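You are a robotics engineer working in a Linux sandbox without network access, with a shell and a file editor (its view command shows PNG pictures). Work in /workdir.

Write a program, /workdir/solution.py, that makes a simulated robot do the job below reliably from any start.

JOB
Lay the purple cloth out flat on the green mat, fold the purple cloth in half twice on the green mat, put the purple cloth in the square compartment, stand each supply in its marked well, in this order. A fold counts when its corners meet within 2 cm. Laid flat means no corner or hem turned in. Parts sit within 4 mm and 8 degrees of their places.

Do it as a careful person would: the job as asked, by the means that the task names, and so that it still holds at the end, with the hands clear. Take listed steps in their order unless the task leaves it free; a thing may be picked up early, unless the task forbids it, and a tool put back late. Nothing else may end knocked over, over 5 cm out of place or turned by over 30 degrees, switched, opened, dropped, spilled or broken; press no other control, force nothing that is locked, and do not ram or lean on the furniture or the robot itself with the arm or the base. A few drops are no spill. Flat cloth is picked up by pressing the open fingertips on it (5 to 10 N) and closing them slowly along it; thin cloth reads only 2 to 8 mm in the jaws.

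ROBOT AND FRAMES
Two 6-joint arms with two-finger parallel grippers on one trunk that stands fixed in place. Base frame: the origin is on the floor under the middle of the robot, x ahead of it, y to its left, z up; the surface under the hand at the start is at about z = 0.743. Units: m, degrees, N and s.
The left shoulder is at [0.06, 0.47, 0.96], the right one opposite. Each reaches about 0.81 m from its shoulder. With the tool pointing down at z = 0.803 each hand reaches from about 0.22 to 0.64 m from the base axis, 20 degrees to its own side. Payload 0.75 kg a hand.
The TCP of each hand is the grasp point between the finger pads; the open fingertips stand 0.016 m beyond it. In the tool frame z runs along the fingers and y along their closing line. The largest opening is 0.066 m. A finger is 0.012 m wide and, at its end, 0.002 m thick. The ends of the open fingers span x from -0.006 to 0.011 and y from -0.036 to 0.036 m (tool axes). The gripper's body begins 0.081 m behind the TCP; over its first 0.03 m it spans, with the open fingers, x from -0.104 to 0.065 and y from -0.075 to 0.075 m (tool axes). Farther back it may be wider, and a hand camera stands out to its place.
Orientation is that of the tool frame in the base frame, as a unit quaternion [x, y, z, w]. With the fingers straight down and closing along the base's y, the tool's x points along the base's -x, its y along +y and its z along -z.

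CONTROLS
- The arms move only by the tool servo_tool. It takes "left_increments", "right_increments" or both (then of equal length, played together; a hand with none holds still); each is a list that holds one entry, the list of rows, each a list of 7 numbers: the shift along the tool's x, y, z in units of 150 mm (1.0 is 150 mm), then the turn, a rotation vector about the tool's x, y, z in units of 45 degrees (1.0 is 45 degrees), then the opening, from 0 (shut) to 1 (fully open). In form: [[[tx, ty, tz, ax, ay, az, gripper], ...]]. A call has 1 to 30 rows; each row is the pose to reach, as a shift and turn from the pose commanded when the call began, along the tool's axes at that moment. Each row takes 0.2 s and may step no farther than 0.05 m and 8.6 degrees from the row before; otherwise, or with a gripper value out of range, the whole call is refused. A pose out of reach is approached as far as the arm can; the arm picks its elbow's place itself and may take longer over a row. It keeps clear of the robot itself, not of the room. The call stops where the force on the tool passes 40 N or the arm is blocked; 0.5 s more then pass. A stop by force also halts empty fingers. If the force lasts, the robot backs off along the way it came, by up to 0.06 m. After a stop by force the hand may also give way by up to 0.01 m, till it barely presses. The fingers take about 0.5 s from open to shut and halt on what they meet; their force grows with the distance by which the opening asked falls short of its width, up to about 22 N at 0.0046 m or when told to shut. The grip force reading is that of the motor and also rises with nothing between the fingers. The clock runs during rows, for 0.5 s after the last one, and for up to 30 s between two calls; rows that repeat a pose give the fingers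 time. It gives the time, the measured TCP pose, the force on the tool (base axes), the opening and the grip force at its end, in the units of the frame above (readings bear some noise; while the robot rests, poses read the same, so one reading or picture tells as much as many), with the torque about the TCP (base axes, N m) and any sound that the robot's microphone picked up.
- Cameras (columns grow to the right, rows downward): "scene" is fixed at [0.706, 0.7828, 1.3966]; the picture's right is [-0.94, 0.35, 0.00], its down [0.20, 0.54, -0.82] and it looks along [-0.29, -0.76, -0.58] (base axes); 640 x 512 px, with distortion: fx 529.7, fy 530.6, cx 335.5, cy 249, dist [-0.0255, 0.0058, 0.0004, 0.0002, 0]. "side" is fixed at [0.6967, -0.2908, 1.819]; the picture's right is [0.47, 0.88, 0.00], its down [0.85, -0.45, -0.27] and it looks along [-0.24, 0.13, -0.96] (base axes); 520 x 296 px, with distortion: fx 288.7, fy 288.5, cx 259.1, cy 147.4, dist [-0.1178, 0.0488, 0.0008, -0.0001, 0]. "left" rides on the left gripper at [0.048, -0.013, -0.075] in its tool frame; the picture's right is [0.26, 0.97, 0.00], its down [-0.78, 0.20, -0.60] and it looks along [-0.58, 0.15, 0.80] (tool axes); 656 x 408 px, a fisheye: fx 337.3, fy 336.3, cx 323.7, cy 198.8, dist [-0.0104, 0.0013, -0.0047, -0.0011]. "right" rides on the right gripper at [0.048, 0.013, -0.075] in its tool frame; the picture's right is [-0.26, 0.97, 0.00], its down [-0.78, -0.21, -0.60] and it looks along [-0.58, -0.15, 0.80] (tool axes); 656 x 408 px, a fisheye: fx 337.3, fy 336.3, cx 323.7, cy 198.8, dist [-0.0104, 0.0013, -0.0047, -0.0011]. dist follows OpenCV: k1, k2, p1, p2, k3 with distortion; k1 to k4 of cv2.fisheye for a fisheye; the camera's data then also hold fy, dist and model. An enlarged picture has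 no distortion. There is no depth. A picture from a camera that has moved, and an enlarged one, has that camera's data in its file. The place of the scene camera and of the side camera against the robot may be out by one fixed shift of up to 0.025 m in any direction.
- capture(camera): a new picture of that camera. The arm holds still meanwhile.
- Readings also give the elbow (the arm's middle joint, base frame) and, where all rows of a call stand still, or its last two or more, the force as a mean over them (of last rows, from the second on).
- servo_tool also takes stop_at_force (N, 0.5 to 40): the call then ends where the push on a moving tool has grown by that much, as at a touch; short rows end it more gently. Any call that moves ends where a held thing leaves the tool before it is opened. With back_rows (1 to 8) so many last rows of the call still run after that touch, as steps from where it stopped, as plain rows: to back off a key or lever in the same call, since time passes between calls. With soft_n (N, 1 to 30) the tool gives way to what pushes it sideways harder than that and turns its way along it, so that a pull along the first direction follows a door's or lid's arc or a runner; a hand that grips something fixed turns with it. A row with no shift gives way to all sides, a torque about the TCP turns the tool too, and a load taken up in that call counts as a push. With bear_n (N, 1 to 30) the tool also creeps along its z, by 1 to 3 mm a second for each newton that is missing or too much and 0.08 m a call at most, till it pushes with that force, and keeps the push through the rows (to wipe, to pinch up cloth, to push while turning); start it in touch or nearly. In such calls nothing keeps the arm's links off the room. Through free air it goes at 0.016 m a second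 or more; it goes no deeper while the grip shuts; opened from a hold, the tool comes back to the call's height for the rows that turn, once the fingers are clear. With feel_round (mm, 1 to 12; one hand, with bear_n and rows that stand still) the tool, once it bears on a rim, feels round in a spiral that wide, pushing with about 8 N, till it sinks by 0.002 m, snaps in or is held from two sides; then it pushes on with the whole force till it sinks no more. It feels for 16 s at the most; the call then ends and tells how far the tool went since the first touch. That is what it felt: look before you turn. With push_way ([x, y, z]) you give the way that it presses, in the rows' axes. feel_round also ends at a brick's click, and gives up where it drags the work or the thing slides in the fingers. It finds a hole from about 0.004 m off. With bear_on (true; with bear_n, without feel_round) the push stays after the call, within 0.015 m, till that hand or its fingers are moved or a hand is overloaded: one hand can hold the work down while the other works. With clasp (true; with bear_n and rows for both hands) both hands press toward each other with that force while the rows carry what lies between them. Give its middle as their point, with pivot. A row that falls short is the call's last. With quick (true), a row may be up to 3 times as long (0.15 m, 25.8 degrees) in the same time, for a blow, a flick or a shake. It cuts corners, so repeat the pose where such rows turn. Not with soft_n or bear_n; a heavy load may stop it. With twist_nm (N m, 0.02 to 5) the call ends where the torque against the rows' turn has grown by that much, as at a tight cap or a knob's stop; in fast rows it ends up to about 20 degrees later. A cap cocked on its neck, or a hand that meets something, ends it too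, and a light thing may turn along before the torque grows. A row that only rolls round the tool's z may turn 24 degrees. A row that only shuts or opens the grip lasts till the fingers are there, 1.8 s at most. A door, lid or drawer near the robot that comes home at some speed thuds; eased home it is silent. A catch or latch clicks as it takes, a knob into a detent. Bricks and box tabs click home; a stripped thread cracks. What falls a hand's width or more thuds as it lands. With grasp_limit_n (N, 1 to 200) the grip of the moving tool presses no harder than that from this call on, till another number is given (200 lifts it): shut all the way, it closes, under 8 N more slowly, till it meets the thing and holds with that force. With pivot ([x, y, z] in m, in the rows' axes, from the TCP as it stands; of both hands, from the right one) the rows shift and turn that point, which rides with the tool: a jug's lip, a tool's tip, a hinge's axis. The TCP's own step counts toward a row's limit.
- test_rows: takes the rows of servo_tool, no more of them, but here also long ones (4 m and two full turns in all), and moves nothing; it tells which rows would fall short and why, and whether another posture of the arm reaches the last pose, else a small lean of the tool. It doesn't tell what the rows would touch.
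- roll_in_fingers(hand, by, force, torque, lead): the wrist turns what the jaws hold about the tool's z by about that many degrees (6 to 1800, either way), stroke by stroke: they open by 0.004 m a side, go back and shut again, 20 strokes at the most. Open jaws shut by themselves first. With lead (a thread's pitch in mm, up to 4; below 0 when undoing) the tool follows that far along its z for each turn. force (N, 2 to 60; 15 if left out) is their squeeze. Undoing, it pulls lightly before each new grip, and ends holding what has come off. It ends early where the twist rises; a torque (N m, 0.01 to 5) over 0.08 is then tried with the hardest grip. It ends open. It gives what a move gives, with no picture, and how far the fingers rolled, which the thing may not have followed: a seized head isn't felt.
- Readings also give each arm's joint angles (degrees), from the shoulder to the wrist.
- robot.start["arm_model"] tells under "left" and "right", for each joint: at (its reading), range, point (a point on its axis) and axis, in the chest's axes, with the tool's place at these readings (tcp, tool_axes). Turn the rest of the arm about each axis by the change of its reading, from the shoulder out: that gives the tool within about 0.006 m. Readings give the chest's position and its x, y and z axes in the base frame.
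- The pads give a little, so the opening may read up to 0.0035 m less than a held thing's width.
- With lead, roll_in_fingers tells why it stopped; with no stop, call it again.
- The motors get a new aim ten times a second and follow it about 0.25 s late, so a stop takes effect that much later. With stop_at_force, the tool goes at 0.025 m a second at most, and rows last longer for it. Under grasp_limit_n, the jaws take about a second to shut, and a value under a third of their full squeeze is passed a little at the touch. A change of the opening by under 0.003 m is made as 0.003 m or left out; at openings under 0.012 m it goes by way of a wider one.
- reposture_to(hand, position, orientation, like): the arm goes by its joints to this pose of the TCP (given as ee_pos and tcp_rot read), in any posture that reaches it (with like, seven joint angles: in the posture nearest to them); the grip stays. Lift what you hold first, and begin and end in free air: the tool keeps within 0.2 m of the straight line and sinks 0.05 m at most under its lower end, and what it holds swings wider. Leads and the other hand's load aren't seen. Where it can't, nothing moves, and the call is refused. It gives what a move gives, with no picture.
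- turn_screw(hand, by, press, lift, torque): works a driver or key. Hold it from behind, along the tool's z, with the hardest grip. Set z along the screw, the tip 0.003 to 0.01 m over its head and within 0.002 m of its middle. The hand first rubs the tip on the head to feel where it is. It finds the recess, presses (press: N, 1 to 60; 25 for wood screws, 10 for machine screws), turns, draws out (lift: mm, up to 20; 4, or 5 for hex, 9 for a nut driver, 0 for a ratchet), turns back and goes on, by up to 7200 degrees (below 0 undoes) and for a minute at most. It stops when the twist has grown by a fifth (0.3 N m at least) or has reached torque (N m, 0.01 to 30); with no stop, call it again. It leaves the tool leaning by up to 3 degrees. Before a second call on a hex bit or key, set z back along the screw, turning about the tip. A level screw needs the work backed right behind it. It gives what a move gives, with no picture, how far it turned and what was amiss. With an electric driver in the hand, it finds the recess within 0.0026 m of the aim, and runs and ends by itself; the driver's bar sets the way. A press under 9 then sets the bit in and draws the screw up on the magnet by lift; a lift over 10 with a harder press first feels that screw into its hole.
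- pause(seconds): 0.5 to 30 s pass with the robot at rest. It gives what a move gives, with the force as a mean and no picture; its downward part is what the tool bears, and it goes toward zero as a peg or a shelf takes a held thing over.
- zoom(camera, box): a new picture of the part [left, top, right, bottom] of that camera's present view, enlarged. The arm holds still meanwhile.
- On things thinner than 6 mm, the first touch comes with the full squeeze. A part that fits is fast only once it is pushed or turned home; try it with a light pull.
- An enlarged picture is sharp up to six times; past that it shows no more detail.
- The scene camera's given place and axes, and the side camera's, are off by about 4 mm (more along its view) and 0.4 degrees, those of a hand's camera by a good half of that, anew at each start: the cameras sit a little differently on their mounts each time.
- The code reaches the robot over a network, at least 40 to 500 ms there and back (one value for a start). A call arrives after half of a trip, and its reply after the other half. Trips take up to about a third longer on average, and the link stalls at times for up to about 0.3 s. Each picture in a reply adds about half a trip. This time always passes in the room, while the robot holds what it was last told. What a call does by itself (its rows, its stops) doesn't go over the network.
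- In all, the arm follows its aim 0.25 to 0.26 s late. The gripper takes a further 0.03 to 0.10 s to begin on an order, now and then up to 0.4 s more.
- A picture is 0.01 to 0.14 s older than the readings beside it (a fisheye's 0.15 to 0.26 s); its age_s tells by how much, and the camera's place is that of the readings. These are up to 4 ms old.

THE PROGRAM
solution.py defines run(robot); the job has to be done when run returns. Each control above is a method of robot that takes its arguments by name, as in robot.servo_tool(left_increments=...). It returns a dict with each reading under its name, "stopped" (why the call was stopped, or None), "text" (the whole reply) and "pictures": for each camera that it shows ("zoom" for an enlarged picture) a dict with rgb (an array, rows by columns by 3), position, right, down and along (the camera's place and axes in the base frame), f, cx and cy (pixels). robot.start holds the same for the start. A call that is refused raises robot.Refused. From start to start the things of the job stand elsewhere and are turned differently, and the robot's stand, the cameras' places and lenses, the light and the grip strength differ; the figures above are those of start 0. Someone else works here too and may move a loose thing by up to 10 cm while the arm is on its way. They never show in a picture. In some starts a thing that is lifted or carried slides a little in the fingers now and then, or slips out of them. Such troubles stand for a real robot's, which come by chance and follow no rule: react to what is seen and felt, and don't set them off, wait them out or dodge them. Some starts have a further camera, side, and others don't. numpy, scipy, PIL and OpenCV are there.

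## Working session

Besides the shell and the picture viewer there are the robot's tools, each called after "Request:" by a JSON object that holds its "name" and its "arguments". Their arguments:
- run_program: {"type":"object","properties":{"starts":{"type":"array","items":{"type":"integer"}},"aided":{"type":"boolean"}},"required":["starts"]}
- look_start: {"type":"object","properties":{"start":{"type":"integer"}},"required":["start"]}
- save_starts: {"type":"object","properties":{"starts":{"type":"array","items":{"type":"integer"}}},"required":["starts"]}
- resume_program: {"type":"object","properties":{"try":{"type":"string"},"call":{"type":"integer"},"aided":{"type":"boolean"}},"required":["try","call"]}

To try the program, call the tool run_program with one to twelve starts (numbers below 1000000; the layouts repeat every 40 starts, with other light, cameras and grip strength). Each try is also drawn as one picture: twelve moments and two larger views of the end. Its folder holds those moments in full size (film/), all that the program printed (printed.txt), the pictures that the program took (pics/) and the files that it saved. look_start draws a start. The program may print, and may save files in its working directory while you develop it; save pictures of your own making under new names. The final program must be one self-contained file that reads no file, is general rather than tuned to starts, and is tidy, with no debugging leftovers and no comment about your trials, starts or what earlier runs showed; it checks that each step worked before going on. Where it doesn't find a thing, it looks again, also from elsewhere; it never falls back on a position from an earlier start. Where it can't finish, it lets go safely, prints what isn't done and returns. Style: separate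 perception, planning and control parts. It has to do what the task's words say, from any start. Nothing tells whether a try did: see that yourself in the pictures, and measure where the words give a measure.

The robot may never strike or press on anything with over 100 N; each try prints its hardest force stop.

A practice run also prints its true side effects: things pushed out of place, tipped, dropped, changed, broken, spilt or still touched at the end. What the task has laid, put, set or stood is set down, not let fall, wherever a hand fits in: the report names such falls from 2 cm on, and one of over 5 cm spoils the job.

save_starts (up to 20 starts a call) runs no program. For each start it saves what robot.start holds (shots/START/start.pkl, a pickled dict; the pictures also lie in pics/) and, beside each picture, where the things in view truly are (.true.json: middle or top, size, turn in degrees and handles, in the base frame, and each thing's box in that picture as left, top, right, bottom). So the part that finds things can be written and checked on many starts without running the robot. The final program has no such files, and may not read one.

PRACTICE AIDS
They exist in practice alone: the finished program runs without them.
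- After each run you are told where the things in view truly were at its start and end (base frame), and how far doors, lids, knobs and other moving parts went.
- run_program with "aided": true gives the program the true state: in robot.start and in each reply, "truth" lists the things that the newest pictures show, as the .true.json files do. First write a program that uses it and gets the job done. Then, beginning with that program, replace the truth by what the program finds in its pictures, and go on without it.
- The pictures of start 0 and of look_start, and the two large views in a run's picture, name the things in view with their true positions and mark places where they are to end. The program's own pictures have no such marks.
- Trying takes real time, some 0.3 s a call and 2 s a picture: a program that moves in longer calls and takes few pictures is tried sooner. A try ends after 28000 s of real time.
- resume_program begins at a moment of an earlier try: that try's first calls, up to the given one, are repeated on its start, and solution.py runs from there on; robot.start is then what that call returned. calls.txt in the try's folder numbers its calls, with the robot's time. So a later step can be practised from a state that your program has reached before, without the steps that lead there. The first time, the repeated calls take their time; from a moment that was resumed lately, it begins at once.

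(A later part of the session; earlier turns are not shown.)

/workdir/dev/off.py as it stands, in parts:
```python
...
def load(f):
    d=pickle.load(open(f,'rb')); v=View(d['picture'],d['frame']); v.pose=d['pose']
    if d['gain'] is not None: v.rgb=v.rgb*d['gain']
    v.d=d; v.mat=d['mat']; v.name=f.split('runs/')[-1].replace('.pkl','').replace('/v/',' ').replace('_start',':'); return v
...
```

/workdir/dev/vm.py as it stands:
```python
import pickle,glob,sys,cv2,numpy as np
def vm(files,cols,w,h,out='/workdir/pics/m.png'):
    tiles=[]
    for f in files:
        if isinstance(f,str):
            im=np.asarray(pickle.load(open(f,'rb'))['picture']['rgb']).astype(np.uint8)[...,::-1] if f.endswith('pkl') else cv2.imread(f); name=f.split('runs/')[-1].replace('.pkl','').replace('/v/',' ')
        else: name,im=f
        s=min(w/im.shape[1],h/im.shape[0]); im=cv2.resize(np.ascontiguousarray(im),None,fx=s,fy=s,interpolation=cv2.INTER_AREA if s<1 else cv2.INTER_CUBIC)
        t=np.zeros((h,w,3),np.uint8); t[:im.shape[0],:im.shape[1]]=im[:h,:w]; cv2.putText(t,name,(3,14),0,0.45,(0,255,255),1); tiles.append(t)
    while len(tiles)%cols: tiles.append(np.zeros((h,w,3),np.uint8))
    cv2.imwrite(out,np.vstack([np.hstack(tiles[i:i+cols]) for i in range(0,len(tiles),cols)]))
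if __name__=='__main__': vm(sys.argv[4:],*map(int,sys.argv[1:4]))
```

```bash
cd /workdir/dev; cat harness.py common.py e5.py e6.py dry.py off.py lg.sh seq2.py
```

```text
# ---------------- development harness (not part of the final program)
import os, pickle, time, traceback
np.set_printoptions(suppress=True, precision=4, linewidth=200)
_T0 = time.time()
def say(*a):
    with open("log.txt", "a") as f: print("[#%d %.0fs r%.0f]" % (SPY.n, SPY.time, time.time() - _T0), *a, file=f)
class Spy:
    def __init__(self, robot):
        self.robot = robot; self.start = dict(robot.start); self.Refused = robot.Refused; self.n = 0; self.time = 0; self.truth = {}; self.entries = []; self.mat = None
        self.note("start", {}, robot.start)
    def note(self, name, kw, r):
        for t in r.get("truth", []): self.truth[t["name"]] = t
        self.time = r.get("time", self.time)
        self.entries.append((self.n, name, kw, {k: v for k, v in r.items() if k != "pictures"}))
    def __getattr__(self, name):
        def call(**kw):
            r = getattr(self.robot, name)(**kw); self.n += 1; self.note(name, kw, r)
            extra = [l for l in r["text"].split("\n") if l and not l.startswith(("time", "left_", "right_", "chest", "stops so", "taken")) and "joints allow" not in l and " times;" not in l]
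            if extra: say("REPLY", name, extra)
            return r
        return call
_develop = Rig.develop
def _keep(self, camera, picture):
    view = _develop(self, camera, picture)
    if not any(picture is p for p in self.robot.start["pictures"].values()):
        os.makedirs("v", exist_ok=True); view.tag = "%03d_%s" % (SPY.n, camera)
        pickle.dump(dict(picture=picture, pose=view.pose, gain=self.gain[camera], truth=dict(SPY.truth), frame=self.frame, mat=getattr(SPY, "mat", None), tips={h: self.tips(h) for h in HANDS}, gap={h: self.gap(h) for h in HANDS}), open("v/%s.pkl" % view.tag, "wb"))
    return view
Rig.develop = _keep
def start_number():
    import re; return int(re.findall(r"start(\d+)", os.getcwd())[-1])
def checkpoint(rig, name, **extra):
    d = {k: v for k, v in rig.__dict__.items() if k not in ("robot", "arms", "state")}
    pickle.dump(dict(rig=d, arms={h: a.__dict__ for h, a in rig.arms.items()}, state={k: v for k, v in rig.state.items() if k != "pictures"}, start=SPY.start, n=SPY.n, mat=SPY.mat, truth=SPY.truth, extra=extra), open("ck_%s.pkl" % name, "wb"))
    say("CHECKPOINT", name)
def restore(path):
    c = pickle.load(open(path, "rb")); SPY.start = c["start"]; SPY.n = c["n"]; SPY.mat = c["mat"]; SPY.truth = {**c["truth"], **SPY.truth}
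    rig = Rig(SPY); rig.__dict__.update(c["rig"]); rig.state = c["state"]
    for h in HANDS: rig.arms[h].__dict__.update(c["arms"][h])
    return rig, c["mat"], c["extra"]
def true(points):
    return np.array(points) - np.array(SPY.truth["green mat"]["top"]) + SPY.mat
def true_corners():
    return true(SPY.truth["purple cloth"]["own_corners"])
def report(tag):
    if "purple cloth" in SPY.truth: say(tag, "open", SPY.truth["purple cloth"]["lies_open"], "corners(mm, mat)", ((true_corners() - SPY.mat) * 1000).round().astype(int).tolist())
_main = globals().get("run")
def run(robot):
    global SPY
    SPY = Spy(robot)
    try: (globals().get("experiment") or _main)(SPY)
    except Exception: say(traceback.format_exc()); print(traceback.format_exc().strip().split("\n")[-1][:200])
    finally: say("END"); pickle.dump(SPY.entries, open("log.pkl", "wb"))
def err(rig, goals):
    return {h[0]: ((rig.place(h) - t[:3, 3]) * 1000).round(1).tolist() for h, t in goals.items()}
_sil = Silhouette.__init__
def _sil_keep(self, views, *a, **k):
    _sil(self, views, *a, **k); self.views = views
Silhouette.__init__ = _sil_keep
def draw(shape, hold, name, marks=()):
    g = Grid(shape.grid.xy.mean((0, 1)), min(0.25, shape.grid.xy.shape[0] * shape.grid.step / 2), 0.001); v = max(shape.views, key=lambda v: -v.pose[2, 2])
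    im = np.ascontiguousarray(np.clip(v.from_above(v.rgb, at_height(g.xy, MAT_Z + 0.002)) * 1.2, 0, 255).astype(np.uint8)[..., ::-1])
    P = lambda p: tuple(int(round(x)) for x in g.cell(p))
    if shape.found:
        for p in shape.outline[::2]: cv2.circle(im, P(p), 0, (255, 255, 255))
    for h, t in hold.items(): cv2.line(im, P(t[:3, 3] - t[:3, 1] * 0.016), P(t[:3, 3] + t[:3, 1] * 0.016), (0, 255, 255) if h == "left" else (255, 255, 0), 3)
    for p in marks: cv2.drawMarker(im, P(p), (0, 255, 0), 0, 8)
    if "purple cloth" in SPY.truth:
        for k, c in enumerate(true_corners()): cv2.circle(im, P(c), 4, (0, 0, 255) if k % 2 else (0, 160, 255), 2)
    cv2.imwrite("d_%03d_%s.png" % (SPY.n, name), im)
def snapshot(rig, mat, name):
    report(name)
    v = rig.look_at("scene", np.vstack([at_height(box_corners(mat, 0.2), MAT_Z), [rig.place(h) for h in HANDS]]))
    cv2.imwrite("d_%03d_%s.png" % (SPY.n, name), np.clip(v.rgb[..., ::-1] * 1.2, 0, 255).astype(np.uint8))
def resume():
    import glob
    for f in sorted(glob.glob("/workdir/runs/*/ck_*.pkl"), reverse=True):
        c = pickle.load(open(f, "rb"))
        if abs(c["state"]["time"] - SPY.start["time"]) < 0.11 and length(np.array(c["state"]["left_ee_pos"]) - SPY.start["left_ee_pos"]) < 0.003:
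            say("RESUME", f); return restore(f)
    raise Exception("no checkpoint for %s in %s %s" % (SPY.start["time"], os.getcwd(), len(glob.glob("/workdir/runs/*/ck_*.pkl"))))
def keep(view, name):
    cv2.imwrite("d_%03d_%s.png" % (SPY.n, name), np.clip(view.rgb[..., ::-1] * 1.3, 0, 255).astype(np.uint8))
def closeup(rig, p, name, half=0.05, camera="scene"):
    keep(rig.look_at(camera, np.asarray(p) + np.array(list(itertools.product((-half, half), repeat=3)))), name)
def mm(v): return (np.asarray(v) * 1000).round().astype(int).tolist()
def corner_frame(cs, h, near=True):
    k = int((cs[:, 1] * SIDE[h] + (-1 if near else 1) * cs[:, 0]).argmax())
    a, b = (unit(at_height(cs[j % 4] - cs[k], 0)) for j in (k + 1, k - 1))
    if abs(a[0]) < abs(b[0]): a, b = b, a
    return k, at_height(cs[k], MAT_Z), a, b
KINDS = {"xout": ("x", 0.028), "x": ("x", 0.050), "dout": ("d", 0.039), "diag": ("d", 0.058), "yout": ("y", 0.028), "y": ("y", 0.050), "xs": ("x", 0.017), "ds": ("d", 0.027), "ys": ("y", 0.017)}
def corner_hold(rig, cs, kind, near=True):
    hold, out = {}, {}; axis, bite = KINDS[kind]
    for h in HANDS:
        k, c, ex, ey = corner_frame(cs, h, near); w = {"x": ex, "y": ey, "d": unit(ex + ey)}[axis]
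        hold[h] = closing_along(rig.arms[h], c + w * (bite - PINCH_OPENING / 2) + 0.014 * {"x": ey, "y": ex, "d": 0}[axis], w); out[h] = -w
    return (hold, out) if all(t is not None for t in hold.values()) else (None, None)
def picture(rig, mat, name, centre=None):
    centre = mat if centre is None else centre
    shape = Silhouette([rig.look_at("side", at_height(box_corners(centre, MAT_HALF + 0.04), MAT_Z))], centre); draw(shape, {}, name); report(name); return shape
def slide(rig, hold, shift, force=4.0):
    if press(rig, hold, 0.0, force):
        rig.send({h: [shifted(rig.command[h], shift[h] * s) for s in np.linspace(0, 1, 7)[1:]] for h in hold}, {h: [0.0] for h in hold})
        say("slid", [rig.state[h + "_force"] for h in hold])
    park(rig, hold)
def spread_of(cs): return mm(length(cs[:, None, :2] - cs[:, :2]).max())
def hang_fold(rig, hold, end, way, opening, run=0.23, name=""):
    if not pinch(rig, hold, opening):
        say("RES pinchfail", name); put_back(rig, hold); return False
    drop = CLOTH_SIDE / 2 - opening / 2
    if len(hold) == 2: hold = widened(hold, 0.003)
    legs = draping(end, way, drop, run)
    travel(rig, [moved(hold, UP * 0.05), moved(hold, UP * (drop + 0.025)), legs[0]], pace=0.03); snapshot(rig, SPY.mat, name + "_hang")
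    travel(rig, legs[1:], pace=0.025); say("laid", err(rig, end), [rig.gap(h) for h in hold])
    wipe_off(rig, reachable(rig.arms, end), {h: way for h in hold}, 0.022); park(rig, hold); return True
def corner_frame(cs, h, near=True):
    k = int((cs[:, 1] * SIDE[h] + (-1 if near else 1) * cs[:, 0]).argmax())
    a, b = (unit(at_height(cs[j % 4] - cs[k], 0)) for j in (k + 1, k - 1))
    if abs(a[0]) < abs(b[0]): a, b = b, a
    return k, at_height(cs[k], MAT_Z), a, b
KINDS = {"xout": ("x", 0.028), "x": ("x", 0.050), "dout": ("d", 0.039), "diag": ("d", 0.058), "yout": ("y", 0.028), "y": ("y", 0.050), "xs": ("x", 0.017), "ds": ("d", 0.027), "ys": ("y", 0.017)}
def corner_hold(rig, cs, kind, near=True):
    hold, out = {}, {}; axis, bite = KINDS[kind]
    for h in HANDS:
        k, c, ex, ey = corner_frame(cs, h, near); w = {"x": ex, "y": ey, "d": unit(ex + ey)}[axis]
        hold[h] = closing_along(rig.arms[h], c + w * (bite - PINCH_OPENING / 2) + 0.014 * {"x": ey, "y": ex, "d": 0}[axis], w); out[h] = -w
    return (hold, out) if all(t is not None for t in hold.values()) else (None, None)
def picture(rig, mat, name, centre=None):
    centre = mat if centre is None else centre
    shape = Silhouette([rig.look_at("side", at_height(box_corners(centre, MAT_HALF + 0.04), MAT_Z))], centre); draw(shape, {}, name); report(name); return shape
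def slide(rig, hold, shift, force=4.0):
    if press(rig, hold, 0.0, force):
        rig.send({h: [shifted(rig.command[h], shift[h] * s) for s in np.linspace(0, 1, 7)[1:]] for h in hold}, {h: [0.0] for h in hold})
        say("slid", [rig.state[h + "_force"] for h in hold])
    park(rig, hold)
def spread_of(cs): return mm(length(cs[:, None, :2] - cs[:, :2]).max())
def hang_fold(rig, hold, end, way, opening, run=0.23, name=""):
    if not pinch(rig, hold, opening):
        say("RES pinchfail", name); put_back(rig, hold); return False
    drop = CLOTH_SIDE / 2 - opening / 2
    if len(hold) == 2: hold = widened(hold, 0.003)
    legs = draping(end, way, drop, run)
    travel(rig, [moved(hold, UP * 0.05), moved(hold, UP * (drop + 0.025)), legs[0]], pace=0.03); snapshot(rig, SPY.mat, name + "_hang")
    travel(rig, legs[1:], pace=0.025); say("laid", err(rig, end), [rig.gap(h) for h in hold])
    wipe_off(rig, reachable(rig.arms, end), {h: way for h in hold}, 0.022); park(rig, hold); return True
def experiment(robot):
    rig = Rig(robot); park(rig); mat = SPY.mat = locate_mat(rig); calibrate_arms(rig, mat); park(rig)
    fetch_heap(rig, mat, 0.008) or fetch_heap(rig, mat, 0.011)
    shape = open_up(rig, mat)
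    if shape is None: return
    n = start_number(); S = CLOTH_SIDE; names = list(KINDS)
    for cycle in range(4):
        if time.time() - _T0 > 1300 and cycle: break
        cs = shape.quadrangle(); spots = [shape.outline[length(shape.outline - corner_frame(cs, h)[1][:2]).argmin()] for h in HANDS]
        hold = double_hold(rig.arms, shape, spots, 0.009)
        if not pinch(rig, hold): put_back(rig, hold); shape = picture(rig, mat, "miss"); continue
        end = hang_out(rig, hold, 1.0, mat, 0.22, 0.34); wipe_off(rig, end, {h: unit([1, 0.4 * SIDE[h], 0.0]) for h in HANDS}); park(rig)
        shape = picture(rig, mat, "R")
        kind = names[(3 * n + cycle + n // 3) % 9]; release = "wipe" if kind.endswith("s") else "iron"
        hold, out = corner_hold(rig, true_corners(), kind); ks = {h: corner_frame(true_corners(), h)[0] for h in HANDS}
        if hold is None or room_between(rig.arms, hold) < 0.03: continue
        ok = pinch(rig, hold); got = [(rig.gap(h), mm(true_corners()[ks[h]] - rig.place(h))) for h in HANDS]
        if not ok:
            say("RES pinchfail", kind, got); put_back(rig, hold); shape = picture(rig, mat, "miss"); continue
        end = hang_out(rig, hold, -1.0, mat, 0.2, 0.34)
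        for h in HANDS: keep(rig.look(h), "H_" + kind)
        if release == "iron": unpinch(rig, moved(end, -UP * 0.008), out)
        else: wipe_off(rig, end, out, 0.016)
        park(rig); shape = picture(rig, mat, "S_" + kind); cs = true_corners()
        short = lambda cs: [mm(S * 2 ** 0.5 - length(cs[ks[h]] - cs[ks[h] - 2])) for h in HANDS]
        say("RES", kind, got, "short", short(cs), SPY.truth["purple cloth"]["lies_open"])
        if SPY.truth["purple cloth"]["lies_open"] < 0.75:
            shape = open_up(rig, mat)
            if shape is None: return
            continue
        q = shape.quadrangle(); hold = {}
        for h in HANDS:
            k, c, ex, ey = corner_frame(q, h, False); hold[h] = shifted(rig.arms[h].reaching(c + 0.02 * (ex + ey) + [0.05, 0, 0]), [-0.05, 0, 0])
        slide(rig, hold, {h: np.array([0.045, 0.004 * SIDE[h], 0]) for h in HANDS}); shape = picture(rig, mat, "D_" + kind)
        say("RES drag", mm((true_corners() - cs)[:, 0]), "short", short(true_corners()), SPY.truth["purple cloth"]["lies_open"])
        checkpoint(rig, "flat%d" % cycle)
        if cycle >= 1 and SPY.truth["purple cloth"]["lies_open"] >= 0.97: break
    q = shape.quadrangle(); hold = {}
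    for h in HANDS:
        k, c, ex, ey = corner_frame(q, h); hold[h] = closing_along(rig.arms[h], (c + corner_frame(q, h, False)[1]) / 2 + 0.015 * ey, ex)
    tilt = (0, 25)[n % 2]; w = length(line_of(hold)) + 0.003
    end = {h: pose([0.365, -0.07 + SIDE[h] * w / 2, MAT_Z + 0.010], tool_axes(-90 * SIDE[h], tilt, 0)) for h in HANDS}
    if not (hang_fold(rig, hold, end, heading(180), 0.046, name="F1") or hang_fold(rig, hold, end, heading(180), 0.056, name="F1")): return
    shape = picture(rig, mat, "F1_t%d" % tilt); checkpoint(rig, "fold1"); cs = true_corners(); cs = cs[cs[:, 1].argsort()]; say("RES fold1", mm(cs[0] - cs[1]), mm(cs[2] - cs[3]))
    q = shape.quadrangle(); a, b = (sum(corner_frame(q, h, near)[1] for h in HANDS) / 2 for near in (True, False)); d = unit(b - a); w = np.cross(UP, d)
    if n % 3:
        hold = {"left": closing_along(rig.arms["left"], a + 0.016 * d, w, 38), "right": closing_along(rig.arms["right"], b - 0.02 * d, w)}
        if any(t is None for t in hold.values()) or room_between(rig.arms, hold) < 0.015: say("no room"); n = 0
    if n % 3 == 0: hold = {"right": closing_along(rig.arms["right"], (a + b) / 2, w)}
    end = moved(hold, UP * 0.012 - w * 0.01)
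    if not (hang_fold(rig, hold, end, -w, 0.056, 0.21, "F2") or hang_fold(rig, hold, end, -w, 0.064, 0.21, "F2")): return
    shape = picture(rig, mat, "F2_%d" % len(hold)); checkpoint(rig, "fold2"); say("RES fold2", len(hold), spread_of(true_corners())); closeup(rig, at_height(shape.centre, MAT_Z), "F2c", 0.09)
    q = shape.quadrangle(); a, b = (corner_frame(q, "right", near)[1] for near in (True, False)); w = np.cross(UP, unit(b - a))
    hold = {"right": closing_along(rig.arms["right"], (a + b) / 2 + w * 0.012, w)}
    if not pinch(rig, hold, 0.05): say("RES pinchfail carry"); put_back(rig, hold); return
    box = np.array([mat[0] + 0.027, -0.395 + mat[1] + 0.04, MAT_Z]); p = hold["right"][:3, 3]; z = (0.05, 0.08)[start_number() // 2 % 2]
    legs = [{"right": pose(at_height(xy, MAT_Z + hz), tool_axes())} for xy, hz in ((p + [0, -0.02, 0], z), ([box[0], -0.24], z), (box + [0, -0.04, 0], z), (box + [0, -0.07, 0], 0.016))]
    travel(rig, legs[:2], pace=0.025); closeup(rig, rig.place("right"), "carry", 0.12); travel(rig, legs[2:], pace=0.025); rig.grip(["right"], 0.035); park(rig, ["right"])
    picture(rig, mat, "box", box); say("RES box", z, spread_of(true_corners()))
def experiment(robot):
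    rig, mat, _ = resume(); report("resumed")
    def frames(): return {h: corner_frame(true_corners(), h) for h in HANDS}
    def view(name):
        travel(rig, [{h: shifted(rig.tips(h), UP * 0.04) for h in HANDS}, {h: pose(c + UP * 0.035 - 0.035 * unit(ex - ey) * 0 - 0.03 * ey, tool_axes(-60 * SIDE[h], 20)) for h, (k, c, ex, ey) in frames().items()}], opening=0.066)
        for h in HANDS: keep(rig.look(h), name)
        say(name, [mm(true_corners()[k] - SPY.mat) for k, *_ in frames().values()])
    view("before")
    for name, inset, stroke, wait in (("pat", 0.008, 0.0, 0), ("long", 0.006, 0.0, 10), ("stroke", 0.04, 0.06, 0)):
        fr = frames(); hold = {h: closing_along(rig.arms[h], c + unit(ex + ey) * inset, ex + ey) for h, (k, c, ex, ey) in fr.items()}
        if stroke:
            hold = moved(hold, UP * 0.003); travel(rig, [moved(hold, UP * 0.03), hold], opening=0.0, rest=True); rig.settle(hold, 0.001, 2)
            travel(rig, [{h: shifted(hold[h], -stroke * unit(ex + ey)) for h, (k, c, ex, ey) in fr.items()}], pace=0.008)
        else:
            press(rig, hold, 0.0, 6.0)
        if wait: rig.pause(wait)
        say(" down", [mm(true_corners()[k] - rig.place(h)) for h, (k, *_) in fr.items()], [mm(rig.place(h)[2] - MAT_Z) for h in HANDS])
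        view(name)
import sys,os,pickle,json,numpy as np
from scipy.spatial.transform import Rotation as Rot
n=int(sys.argv[1]); src=open('/workdir/solution.py').read()
class Dry:
    class Refused(Exception): pass
    def __init__(s):
        s.start=pickle.load(open(f'/workdir/shots/{n%20}/start.pkl','rb')); s.start['truth']=json.load(open(f'/workdir/shots/{n%20}/pics/000_scene.true.json'))['things']; s.s=dict(s.start,text='')
    def servo_tool(s,**kw):
        s.s=dict(s.s)
        for h in('left','right'):
            if h+'_increments' in kw:
                r=np.array(kw[h+'_increments'][0]); assert len(r)<=30 and np.isfinite(r).all(); q=3 if kw.get('quick') else 1
                p=np.vstack([np.zeros(7),r]); assert np.linalg.norm(np.diff(p[:,:3],axis=0),axis=1).max()*.15<=.05*q
                R=Rot.from_rotvec(p[:,3:6]*45,degrees=True); assert np.degrees((R[:-1].inv()*R[1:]).magnitude()).max()<=8.6*q
                R0=Rot.from_quat(s.s[h+'_tcp_rot']); P=s.s[h+'_ee_pos']+R0.apply(p[:,:3]*.15); Z=(R0*R).apply([0,0,1])
                d=np.linalg.norm(P-.2*Z-[.06,.47 if h=='left' else -.47,.96],axis=1).max()
                if d>0.6: print('OVERREACH',h,round(d,3),'t',s.s['time'],P[-1].round(2))
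                s.s[h+'_ee_pos']=list(P[-1]); s.s[h+'_tcp_rot']=list((R0*R[-1]).as_quat()); s.s[h+'_opening']=max(r[-1,6]*.066,.002); k=len(r)
        s.s['time']+=k*.2+.6; return s.s
    def reposture_to(s,hand,position,orientation,like): s.s=dict(s.s); s.s[hand+'_ee_pos']=position; s.s[hand+'_tcp_rot']=orientation; return s.s
    def pause(s,seconds): s.s=dict(s.s,time=s.s['time']+seconds); return s.s
    def capture(s,camera): return dict(text='',pictures={camera:dict(s.start['pictures'][camera])})
    def zoom(s,camera,box): return dict(text='',pictures={'zoom':dict(s.start['pictures'][camera])})
FAKE='''
SHAPES=[[(-.1,-.1),(.05,-.05),(.1,.1),(-.03,.06)],[(-.12,.13),(-.1,0),(.14,-.17),(.02,.1)],[(.1,.18),(-.14,.02),(.1,-.2)],[(-.15,-.15),(.15,-.15),(.15,.1),(.1,.15),(-.15,.15)],[(-.15,-.15),(.15,-.15),(.15,.15),(-.15,.15)]]
def survey(rig,mat):
    v=rig.look("side"); p=np.array(SHAPES.pop(0) if len(SHAPES)>1 else SHAPES[0]); v.rgb=np.zeros_like(v.rgb)+MAT_COLOUR.astype(np.float32)
    cv2.fillPoly(v.rgb,[v.project(at_height(p+mat[:2],MAT_Z)).round().astype(np.int32)],(75,40,110)); SPY.robot.start['truth'][:]=[dict(t,own_corners=at_height(p[[0,1,2,-1]]+SPY.truth['green mat']['top'][:2],MAT_Z),lies_open=1) if t['name']=='purple cloth' else t for t in SPY.robot.start['truth']]; rig.pause(); return Silhouette([v],mat)
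def picture(rig,mat,name,centre=None):
    if name.startswith('F1'): SHAPES[:]=[np.array([(.34,-.23),(.5,-.23),(.5,.09),(.34,.09)])-mat[:2]]
    if name.startswith('F2'): SHAPES[:]=[np.array([(.34,-.1),(.5,-.1),(.5,.06),(.34,.06)])-mat[:2]]
    return survey(rig,mat)
'''
os.system(f'rm -rf /tmp/dry_start{n}'); os.makedirs(f'/tmp/dry_start{n}'); os.chdir(f'/tmp/dry_start{n}')
g={'__name__':'sol'}; exec(compile(src,'/workdir/solution.py','exec'),g); g['calibrate_arms']=lambda *a:None; exec(FAKE,g); g['run'](Dry()); os.system('tail -n %s log.txt | cut -c1-200'%(sys.argv[2] if len(sys.argv)>2 else 6))
"""Offline helpers."""
import pickle,glob,sys,cv2,numpy as np
from lib import *
from vm import vm
np.set_printoptions(suppress=True,precision=4,linewidth=200)
def load(f):
    d=pickle.load(open(f,'rb')); v=View(d['picture'],d['frame']); v.pose=d['pose']
    if d['gain'] is not None: v.rgb=v.rgb*d['gain']
    v.d=d; v.mat=d['mat']; v.name=f.split('runs/')[-1].replace('.pkl','').replace('/v/',' ').replace('_start',':'); return v
def tru(v,p): return np.array(p)-np.array(v.d['truth']['green mat']['top'])+v.mat
def corners(v): return tru(v,v.d['truth']['purple cloth']['own_corners'])
def bgr(im): return np.ascontiguousarray(np.clip(im,0,255).astype(np.uint8)[...,::-1])
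def above(v,g,z=MAT_Z): return bgr(v.from_above(v.rgb,at_height(g.xy,z)))
def files(p): return sorted(glob.glob('/workdir/runs/'+p))
#!/bin/bash
# lg.sh RUN START FROM TO
awk -v a=$3 -v b=$4 '{n=substr($1,3)+0} n>=a && n<=b' /workdir/runs/$1_start$2*/log.txt 2>/dev/null >/dev/null
awk -v a=$3 -v b=$4 '{n=substr($1,3)+0} n>=a && n<=b' $(ls -d /workdir/runs/$1_start$2 /workdir/runs/$1_start$2_* 2>/dev/null | head -1)/log.txt | sed -E 's/ r[0-9]+\]/]/; s/\(the readings are from after the stop\)//; s/; the commanded pose is now the measured one//; s/the force on the tool passed its limit at/F/; s/REPLY servo_tool//; s/corners\(mm, mat\)//' | cut -c1-${5:-170}
import sys,glob,cv2,re; sys.path.insert(0,'/workdir/dev')
from vm import vm
run,cols,size=sys.argv[1],int(sys.argv[2]),int(sys.argv[3]); pat=sys.argv[4]; out=[]
ds=sorted(glob.glob(f'/workdir/runs/{run}_start*'),key=lambda d:int(re.findall(r'start(\d+)',d)[0]))
for d in ds:
    n=re.findall(r'start(\d+)',d)[0]
    if sys.argv[5:] and n not in sys.argv[5:]: continue
    out+=[(n+' '+f.split('/d_')[-1][:-4],cv2.imread(f)) for f in sorted(glob.glob(d+'/d_*.png')) if re.search(pat,f.split('/')[-1])]
vm(out,cols,size,int(size*min(1,max(i.shape[0]/i.shape[1] for _,i in out))))
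```

View /workdir/start0/pics/000_scene.png

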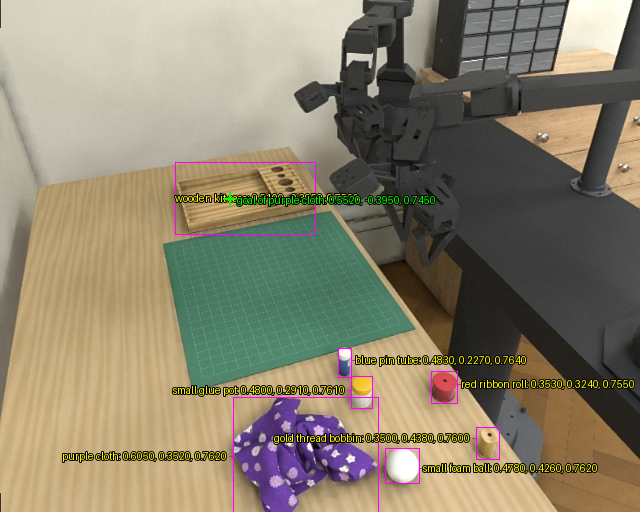

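```bash
cd /workdir/dev; python3 seq2.py 010 6 300 'F1_|F2|box' 0 1 2 3 4 7; ls /workdir/runs; cat /workdir/shots/0/pics/000_scene.true.json | head -c 3000
```

```text
002_start1
003_start2
003_start4
003_start6
003_start8
005_start0
005_start1
005_start2
005_start3
005_start4
005_start5
005_start6
005_start7
006_start0
006_start1
006_start2
006_start3
006_start4
006_start5
006_start6
006_start7
007_start1
008_start10
008_start11
008_start12
008_start13
008_start14
008_start15
008_start16
008_start17
008_start18
008_start19
008_start8
008_start9
010_start0
010_start1
010_start11
010_start12
010_start15
010_start16
010_start17
010_start2
010_start3
010_start4
010_start5
010_start8
011_start5
012_start2
{"time_s": 0.0, "things": [{"name": "purple cloth", "centre": [0.605, 0.352, 0.762], "corners": [[0.677, 0.299, 0.758], [0.646, 0.43, 0.741], [0.505, 0.408, 0.75], [0.605, 0.249, 0.741]], "top_z": 0.803, "own_corners": [[0.504, 0.399, 0.741], [0.586, 0.323, 0.741], [0.605, 0.249, 0.741], [0.646, 0.43, 0.741]], "lies_open": 0.18, "box": [233, 397, 378, 520]}, {"name": "green mat", "top": [0.525, -0.04, 0.743], "size": [0.43, 0.39], "yaw": -90.0}, {"name": "square compartment", "top": [0.552, -0.395, 0.745], "size": [0.208, 0.208], "yaw": -90.0}, {"name": "small foam ball", "centre": [0.478, 0.426, 0.762], "size": [0.044, 0.044, 0.043], "yaw": 7.0, "tilt": 0, "foot_top_z": [0.74, 0.783], "box": [385, 448, 419, 483]}, {"name": "small glue pot", "centre": [0.48, 0.291, 0.761], "size": [0.032, 0.032, 0.042], "yaw": -96.0, "tilt": 0, "foot_top_z": [0.74, 0.782], "box": [351, 376, 372, 408]}, {"name": "blue pin tube", "centre": [0.483, 0.227, 0.764], "size": [0.02, 0.02, 0.048], "yaw": -100.0, "tilt": 0, "foot_top_z": [0.74, 0.788], "box": [338, 348, 351, 377]}, {"name": "red ribbon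 roll", "centre": [0.353, 0.324, 0.755], "size": [0.038, 0.038, 0.03], "yaw": 89.0, "tilt": 0, "foot_top_z": [0.74, 0.77], "box": [431, 371, 457, 403]}, {"name": "gold thread bobbin", "centre": [0.35, 0.438, 0.76], "size": [0.025, 0.025, 0.04], "yaw": -61.0, "tilt": 0, "foot_top_z": [0.74, 0.78], "box": [476, 427, 499, 459]}, {"name": "wooden kit case", "centre": [0.51, -0.395, 0.752], "size": [0.222, 0.306, 0.024], "yaw": -90.0, "tilt": 0, "foot_top_z": [0.74, 0.764], "box": [175, 162, 315, 234]}]}
```

View /workdir/pics/m.png

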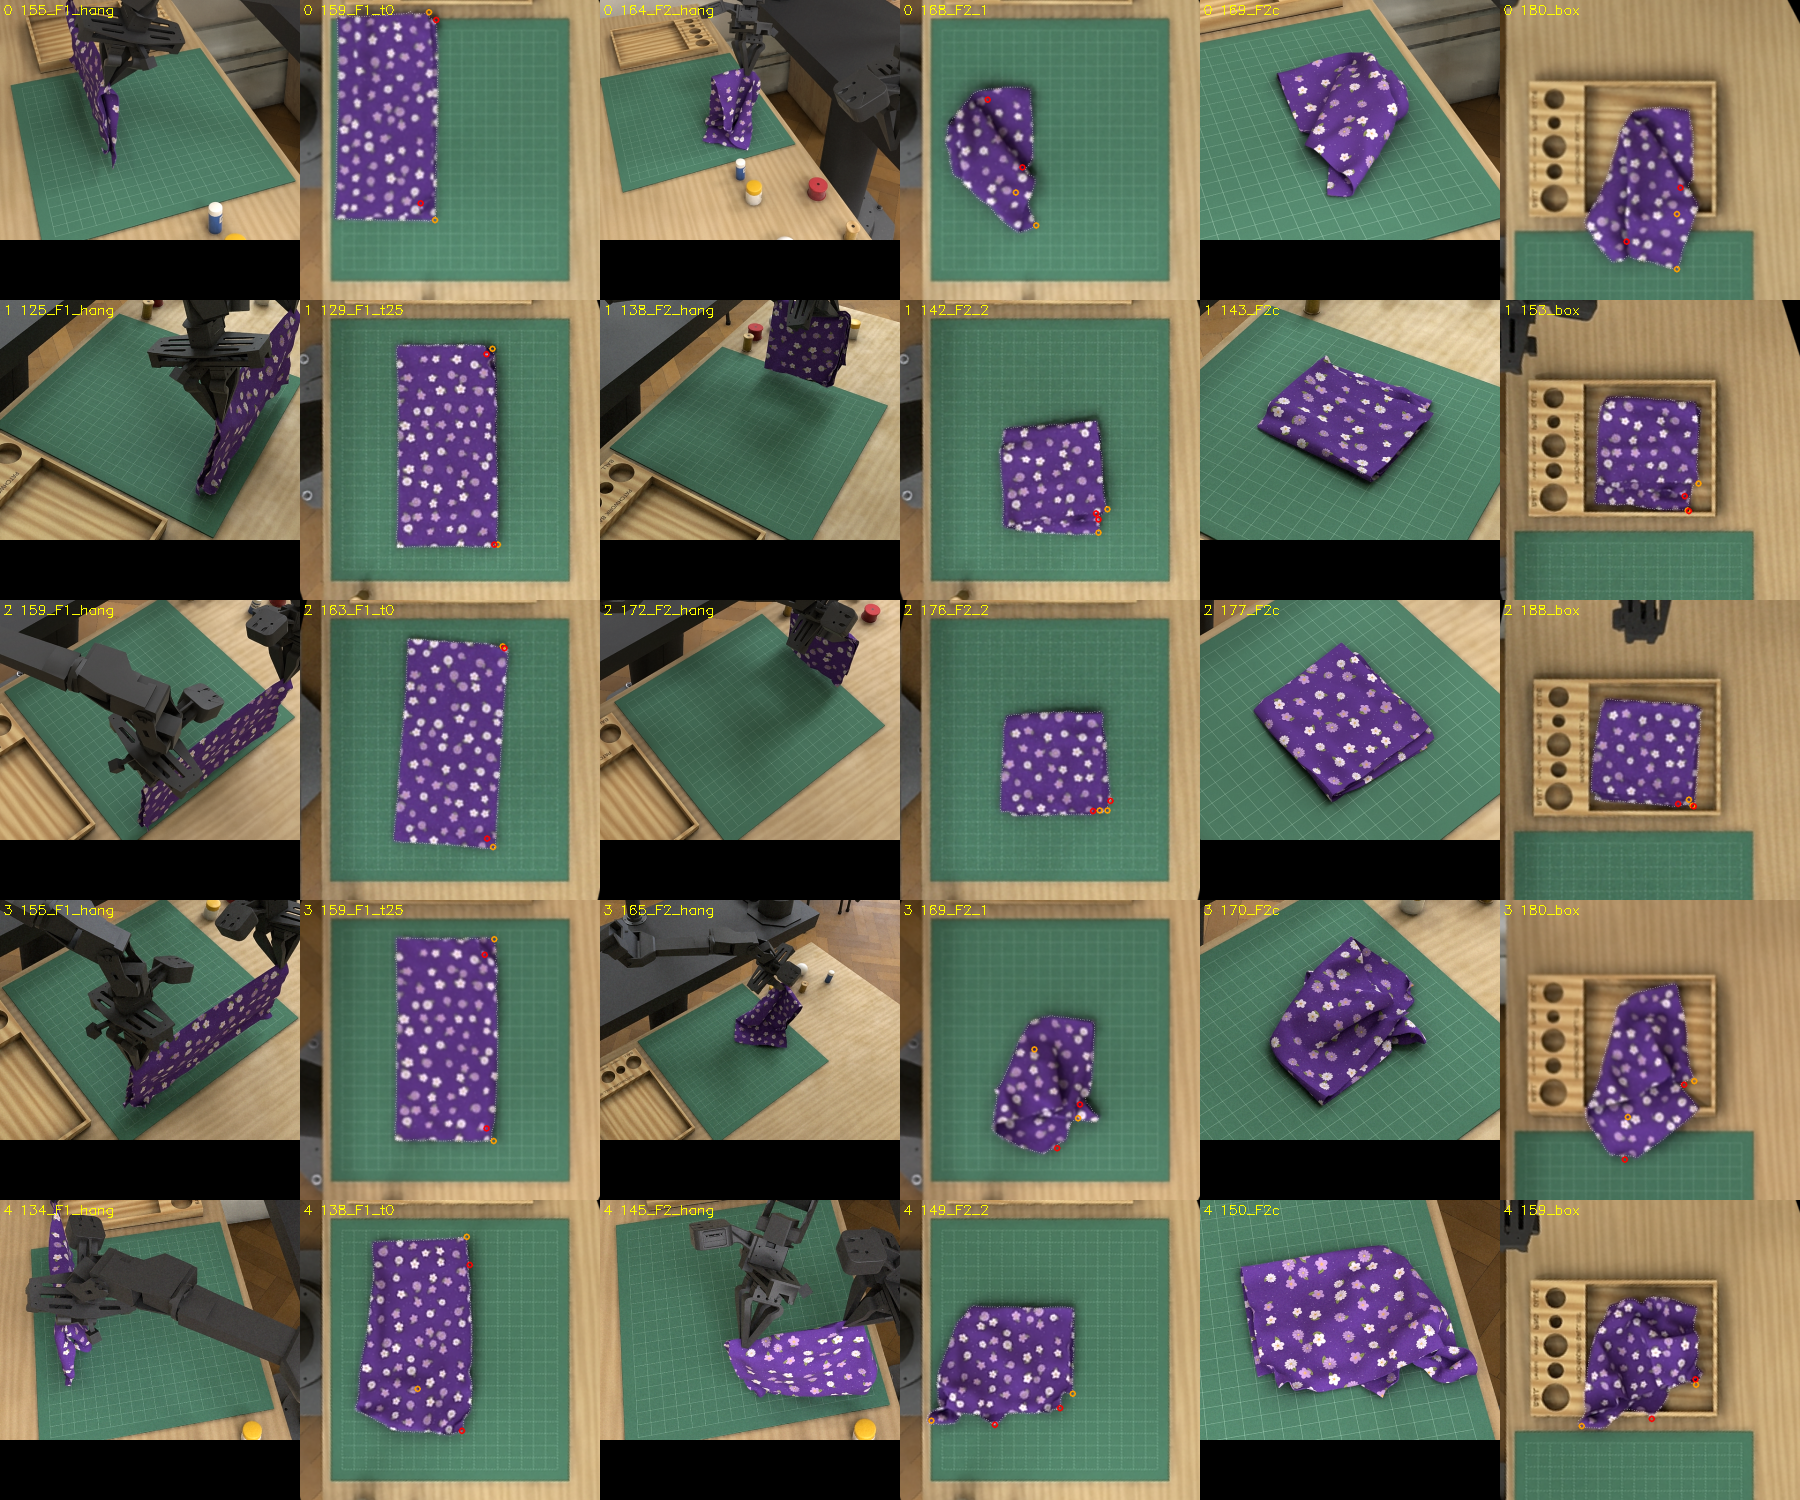

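```bash
cd /workdir/dev; which gcc cc clang g++; grep -h "RES fold\|RES box" /workdir/runs/010_start*/log.txt /dev/null -H | sed -E 's/.*010_start//; s/\/log.txt//; s/ r[0-9]+\]/]/' | cut -c1-110
cat > tr.py <<'E'
import pickle,sys,numpy as np,glob
run,st,a,b=sys.argv[1],sys.argv[2],int(sys.argv[3]),int(sys.argv[4])
E=pickle.load(open(f'/workdir/runs/{run}_start{st}/log.pkl','rb')); last=None
for n,name,kw,r in E:
    if a<=n<=b:
        t=[t for t in r.get('truth',[]) if t['name']=='purple cloth']
        if t:
            c=((np.array(t[0]['own_corners'])-[0,0,.743])*1000).round().astype(int)
            if last is not None and (c==last).all() : continue
            last=c; print(n,name[:5],'c0',c[0].tolist(),'rel',(c[1:]-c[0]).tolist(),'top',round(t[0]['top_z']*1000-743),[round(r.get(h+'_opening',0)*1000,1) for h in('left','right')])
E
python3 tr.py 010 1 118 153; echo; python3 tr.py 010 2 152 188
```

```text
0:[#159 338s] RES fold1 [-12, -13, 0] [-24, -28, 9]
0:[#168 360s] RES fold2 1 225
0:[#180 380s] RES box 0.05 136
1:[#129 255s] RES fold1 [10, -9, -6] [6, 0, 11]
1:[#142 283s] RES fold2 2 42
1:[#153 302s] RES box 0.05 49
11:[#209 455s] RES fold1 [7, -10, -14] [9, -11, -8]
11:[#221 485s] RES fold2 2 113
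11:[#232 512s] RES box 0.08 142
12:[#135 244s] RES fold1 [16, -16, 12] [4, -3, -1]
12:[#145 265s] RES fold2 1 39
12:[#155 287s] RES box 0.05 53
15:[#143 289s] RES fold1 [46, -49, 0] [10, -11, 0]
15:[#156 313s] RES fold2 1 46
15:[#168 333s] RES box 0.08 49
16:[#132 254s] RES fold1 [-5, -4, 9] [-14, -12, 15]
16:[#145 282s] RES fold2 2 101
16:[#157 301s] RES box 0.05 101
17:[#163 363s] RES fold1 [0, -6, 1] [12, -9, 9]
17:[#174 396s] RES fold2 2 54
17:[#184 420s] RES box 0.05 36
2:[#163 326s] RES fold1 [-3, -3, -7] [-10, -14, -5]
2:[#176 357s] RES fold2 2 34
2:[#188 380s] RES box 0.08 26
3:[#159 316s] RES fold1 [16, -26, -12] [-12, -21, -12]
3:[#169 340s] RES fold2 1 169
3:[#180 360s] RES box 0.08 175
4:[#138 312s] RES fold1 [-5, -47, 13] [-74, -70, 11]
4:[#149 344s] RES fold2 2 240
4:[#159 364s] RES box 0.05 205
5:[#152 338s] RES fold1 [-14, -4, 17] [-13, -1, 11]
5:[#164 371s] RES fold2 2 34
5:[#178 396s] RES box 0.05 26
118 servo c0 [328, -188, 1] rel [[316, 5, 12], [335, 326, 0], [20, 310, 20]] top 21 [45.9, 45.7]
123 servo c0 [338, -187, 1] rel [[280, 3, 15], [302, 323, 3], [21, 310, 20]] top 21 [2.3, 2.5]
124 servo c0 [596, -206, 8] rel [[11, 5, 19], [27, 321, 18], [-33, 309, 27]] top 183 [2.3, 2.5]
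125 zoom c0 [580, -207, 7] rel [[20, 5, 19], [30, 323, 16], [-16, 311, 28]] top 183 [0, 0]
126 servo c0 [497, -208, 15] rel [[-10, 8, 5], [8, 326, -3], [3, 326, -14]] top 22 [2.3, 2.5]
127 servo c0 [496, -209, 14] rel [[-10, 9, 6], [9, 327, -2], [3, 327, -13]] top 20 [21.4, 22.1]
130 servo c0 [496, -209, 14] rel [[-10, 9, 5], [8, 327, -2], [3, 327, -13]] top 19 [55.8, 56.2]
131 servo c0 [496, -209, 14] rel [[-10, 9, 5], [9, 327, -2], [3, 327, -13]] top 19 [55.8, 56.2]
133 servo c0 [496, -209, 14] rel [[-10, 9, 6], [9, 327, -2], [3, 327, -13]] top 20 [56.0, 56.3]
136 servo c0 [484, -194, 15] rel [[-8, 13, 5], [25, 278, -3], [19, 279, -14]] top 27 [2.5, 3.8]
137 servo c0 [510, 146, 27] rel [[-14, -15, 15], [11, 34, 34], [2, 11, 24]] top 199 [2.5, 3.4]
138 zoom c0 [507, 126, 29] rel [[-11, -4, 15], [14, 51, 33], [3, 18, 25]] top 199 [0, 0]
139 servo c0 [506, 102, 1] rel [[-3, -33, 0], [3, -24, 16], [-1, -19, 5]] top 37 [2.5, 3.2]
140 servo c0 [506, 98, 1] rel [[-4, -32, 0], [15, -40, 13], [0, -22, 5]] top 23 [22.1, 22.3]
141 servo c0 [506, 98, 1] rel [[-4, -32, 0], [15, -39, 13], [0, -22, 5]] top 23 [22.1, 22.3]
147 servo c0 [504, 82, 1] rel [[-4, -32, 0], [13, -46, 11], [-2, -24, 5]] top 25 [22.1, 7.0]
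148 servo c0 [500, -53, 1] rel [[2, -31, 0], [21, -43, 10], [2, -26, 5]] top 58 [22.1, 7.0]
149 zoom c0 [500, -53, 1] rel [[2, -32, 0], [21, -44, 10], [2, -26, 5]] top 58 [0, 0]
150 servo c0 [515, -294, 5] rel [[2, 1, -2], [18, -45, 5], [-6, -25, 3]] top 38 [22.1, 3.2]
151 servo c0 [515, -294, 5] rel [[2, 1, -2], [18, -45, 5], [-5, -24, 3]] top 24 [22.1, 35.3]

152 zoom c0 [657, 143, -2] rel [[-325, -26, 3], [-320, -347, 3], [10, -333, 8]] top 10 [0, 0]
157 servo c0 [632, 143, 1] rel [[-291, -26, 0], [-278, -349, 0], [12, -334, 5]] top 20 [2.4, 2.2]
158 servo c0 [618, 109, 22] rel [[-17, -13, 5], [-1, -333, 4], [12, -329, 1]] top 186 [2.4, 2.2]
159 zoom c0 [619, 110, 22] rel [[-17, -14, 5], [-2, -335, 4], [10, -331, 1]] top 186 [0, 0]
160 servo c0 [520, 111, 14] rel [[-11, -13, -5], [-5, -334, -4], [-1, -330, 3]] top 18 [2.4, 2.2]
161 servo c0 [497, 122, 14] rel [[-10, -14, -5], [16, -335, -4], [19, -332, 3]] top 17 [22.0, 21.6]
167 servo c0 [495, 122, 14] rel [[-10, -14, -5], [20, -334, -4], [23, -330, 2]] top 16 [56.2, 55.6]
168 servo c0 [495, 122, 14] rel [[-10, -14, -5], [20, -334, -4], [23, -330, 3]] top 17 [56.2, 55.6]
170 servo c0 [486, 105, 13] rel [[-9, -15, -4], [18, -299, -3], [24, -286, 4]] top 28 [3.0, 3.8]
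171 servo c0 [494, 186, 33] rel [[-13, -7, -7], [3, -28, -14], [7, -37, -10]] top 184 [3.0, 3.6]
172 zoom c0 [495, 185, 33] rel [[-14, -5, -7], [2, -25, -14], [6, -34, -9]] top 185 [0, 0]
173 servo c0 [495, 93, 11] rel [[-11, 0, 2], [13, 1, -10], [19, -15, -10]] top 24 [3.2, 3.6]
174 servo c0 [508, 62, 12] rel [[-11, 1, 1], [13, 0, -11], [18, -17, -11]] top 16 [22.2, 22.4]
175 servo c0 [508, 61, 12] rel [[-11, 1, 1], [13, 0, -11], [18, -16, -11]] top 16 [22.0, 22.0]
179 servo c0 [509, 62, 12] rel [[-12, 1, 1], [12, 0, -11], [17, -17, -11]] top 15 [22.0, 49.6]
182 servo c0 [509, 43, 9] rel [[-12, 6, 4], [12, 6, -8], [17, -10, -8]] top 24 [22.0, 3.2]
183 servo c0 [517, -118, 9] rel [[-14, 5, 4], [10, 8, -8], [16, -9, -8]] top 89 [22.0, 3.2]
185 servo c0 [517, -313, 11] rel [[-18, 7, 6], [6, 11, -6], [8, 12, -8]] top 29 [22.0, 3.2]
186 servo c0 [517, -312, 12] rel [[-18, 7, 5], [6, 10, -7], [8, 11, -9]] top 22 [22.0, 35.2]which: no gcc in (/usr/local/sbin:/usr/local/bin:/usr/sbin:/usr/bin:/sbin:/bin)
which: no cc in (/usr/local/sbin:/usr/local/bin:/usr/sbin:/usr/bin:/sbin:/bin)
which: no clang in (/usr/local/sbin:/usr/local/bin:/usr/sbin:/usr/bin:/sbin:/bin)
which: no g++ in (/usr/local/sbin:/usr/local/bin:/usr/sbin:/usr/bin:/sbin:/bin)
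```

```bash
cd /workdir/dev; grep -h "RES" /workdir/runs/010_start*/log.txt | grep -v "fold\|box" | sed -E 's/^\[[^]]*\] RES //' | awk '/^drag/{printf "  | %s\n",$0; next}{printf "\n%s",$0}' | grep -v '^$' | sort | cut -c1-170
```

```text
diag [(0.0018, [-2, 14, -7]), (0.0021, [-8, -7, -15])] short [18, -3] 0.95  | drag [43, 39, 4, 41] short [-5, -6] 0.99
diag [(0.002, [-19, 5, -10]), (0.0041, [-9, -12, -13])] short [142, 27] 0.89  | drag [41, 34, 28, 40] short [127, 19] 0.91
dout [(0.0018, [9, 5, 26]), (0.0018, [5, -5, 13])] short [-3, -4] 0.98  | drag [45, 41, 44, 51] short [-6, -8] 0.99
dout [(0.0021, [1, 1, 1]), (0.0023, [1, -1, 3])] short [59, -7] 0.97  | drag [42, 44, 41, 39] short [58, -10] 0.97
dout [(0.0021, [2, 1, 2]), (0.0018, [3, -3, 9])] short [25, -3] 0.96  | drag [38, 27, 41, 40] short [12, -3] 0.97
ds [(0.0016, [-9, -6, 0]), (0.0016, [-1, 0, 0])] short [11, -11] 0.98  | drag [43, 41, 39, 43] short [5, -12] 0.98
ds [(0.0022, [-1, 1, 8]), (0.0026, [2, -2, -2])] short [-9, 174] 0.88  | drag [32, 40, 37, 18] short [-1, 157] 0.9
pinchfail ds [(0.0, [-2, -13, -6]), (0.0018, [-1, 2, -1])]
pinchfail xs [(0.0025, [5, 8, 13]), (0.0, [-6, -9, -9])]
pinchfail ys [(0.0, [-9, -9, -9]), (0.0, [-8, 10, -13])]
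pinchfail ys [(0.0016, [-19, 7, 11]), (0.0, [-15, 28, -11])]
pinchfail ys [(0.0442, [-9, -8, -5]), (0.0445, [-14, -4, -21])]
x [(0.0021, [-4, 6, -1]), (0.0036, [-12, -9, -4])] short [327, 125] 0.43
x [(0.0023, [-10, 13, -11]), (0.0021, [-9, -12, -10])] short [-7, 70] 0.88  | drag [41, 5, 41, 40] short [-13, 46] 0.94
x [(0.0025, [0, 16, -1]), (0.003, [-4, -9, -13])] short [17, 6] 0.9  | drag [39, 40, 2, 39] short [-6, 1] 0.96
x [(0.0028, [-6, 16, -10]), (0.0028, [-9, -13, -11])] short [-9, 58] 0.92  | drag [41, 37, 38, -9] short [-12, 22] 0.99
xout [(0.0016, [-1, 11, 9]), (0.0024, [2, -5, 16])] short [-4, 1] 0.98  | drag [40, 42, 43, 42] short [-9, 0] 0.98
xout [(0.0018, [2, 10, 17]), (0.0018, [1, -1, 20])] short [-6, 17] 0.96  | drag [21, 32, 41, 3] short [5, 5] 0.96
xout [(0.002, [0, 13, -1]), (0.0022, [-1, -12, 0])] short [-9, 11] 0.99  | drag [37, 42, 39, 28] short [-12, 4] 0.99
xout [(0.0022, [-1, 10, 0]), (0.0024, [1, -13, 0])] short [24, -12] 0.97  | drag [42, 35, 41, 41] short [21, -12] 0.98
xout [(0.0022, [-1, 12, 10]), (0.0016, [1, -5, 19])] short [-1, 15] 0.94  | drag [45, 39, 36, 24] short [-7, 1] 0.98
xs [(0.001, [-7, 10, -6]), (0.0018, [1, -5, 17])] short [0, 3] 0.97  | drag [34, 40, 45, 42] short [-6, 1] 0.98
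xs [(0.0015, [1, 6, 2]), (0.0019, [4, -4, 33])] short [-13, 7] 0.98  | drag [43, 41, 39, 42] short [-15, 4] 0.98
y [(0.002, [-17, -1, -1]), (0.002, [-11, -9, -12])] short [-9, 17] 0.99  | drag [45, 45, 46, 40] short [-11, 15] 0.98
yout [(0.0022, [-4, 0, 20]), (0.0022, [-12, 4, 0])] short [41, 14] 0.96  | drag [31, 45, 38, 35] short [35, -8] 0.99
yout [(0.003, [-16, 0, 6]), (0.002, [-13, 0, -1])] short [19, -1] 0.97  | drag [37, 39, 42, 42] short [15, -5] 0.99
```

```bash
cd /workdir/dev; python3 seq2.py 010 6 320 'H_(xout|xs|yout)' 0 1 2 3 4 11 12 15 16 17
```

```text
(no output)
```

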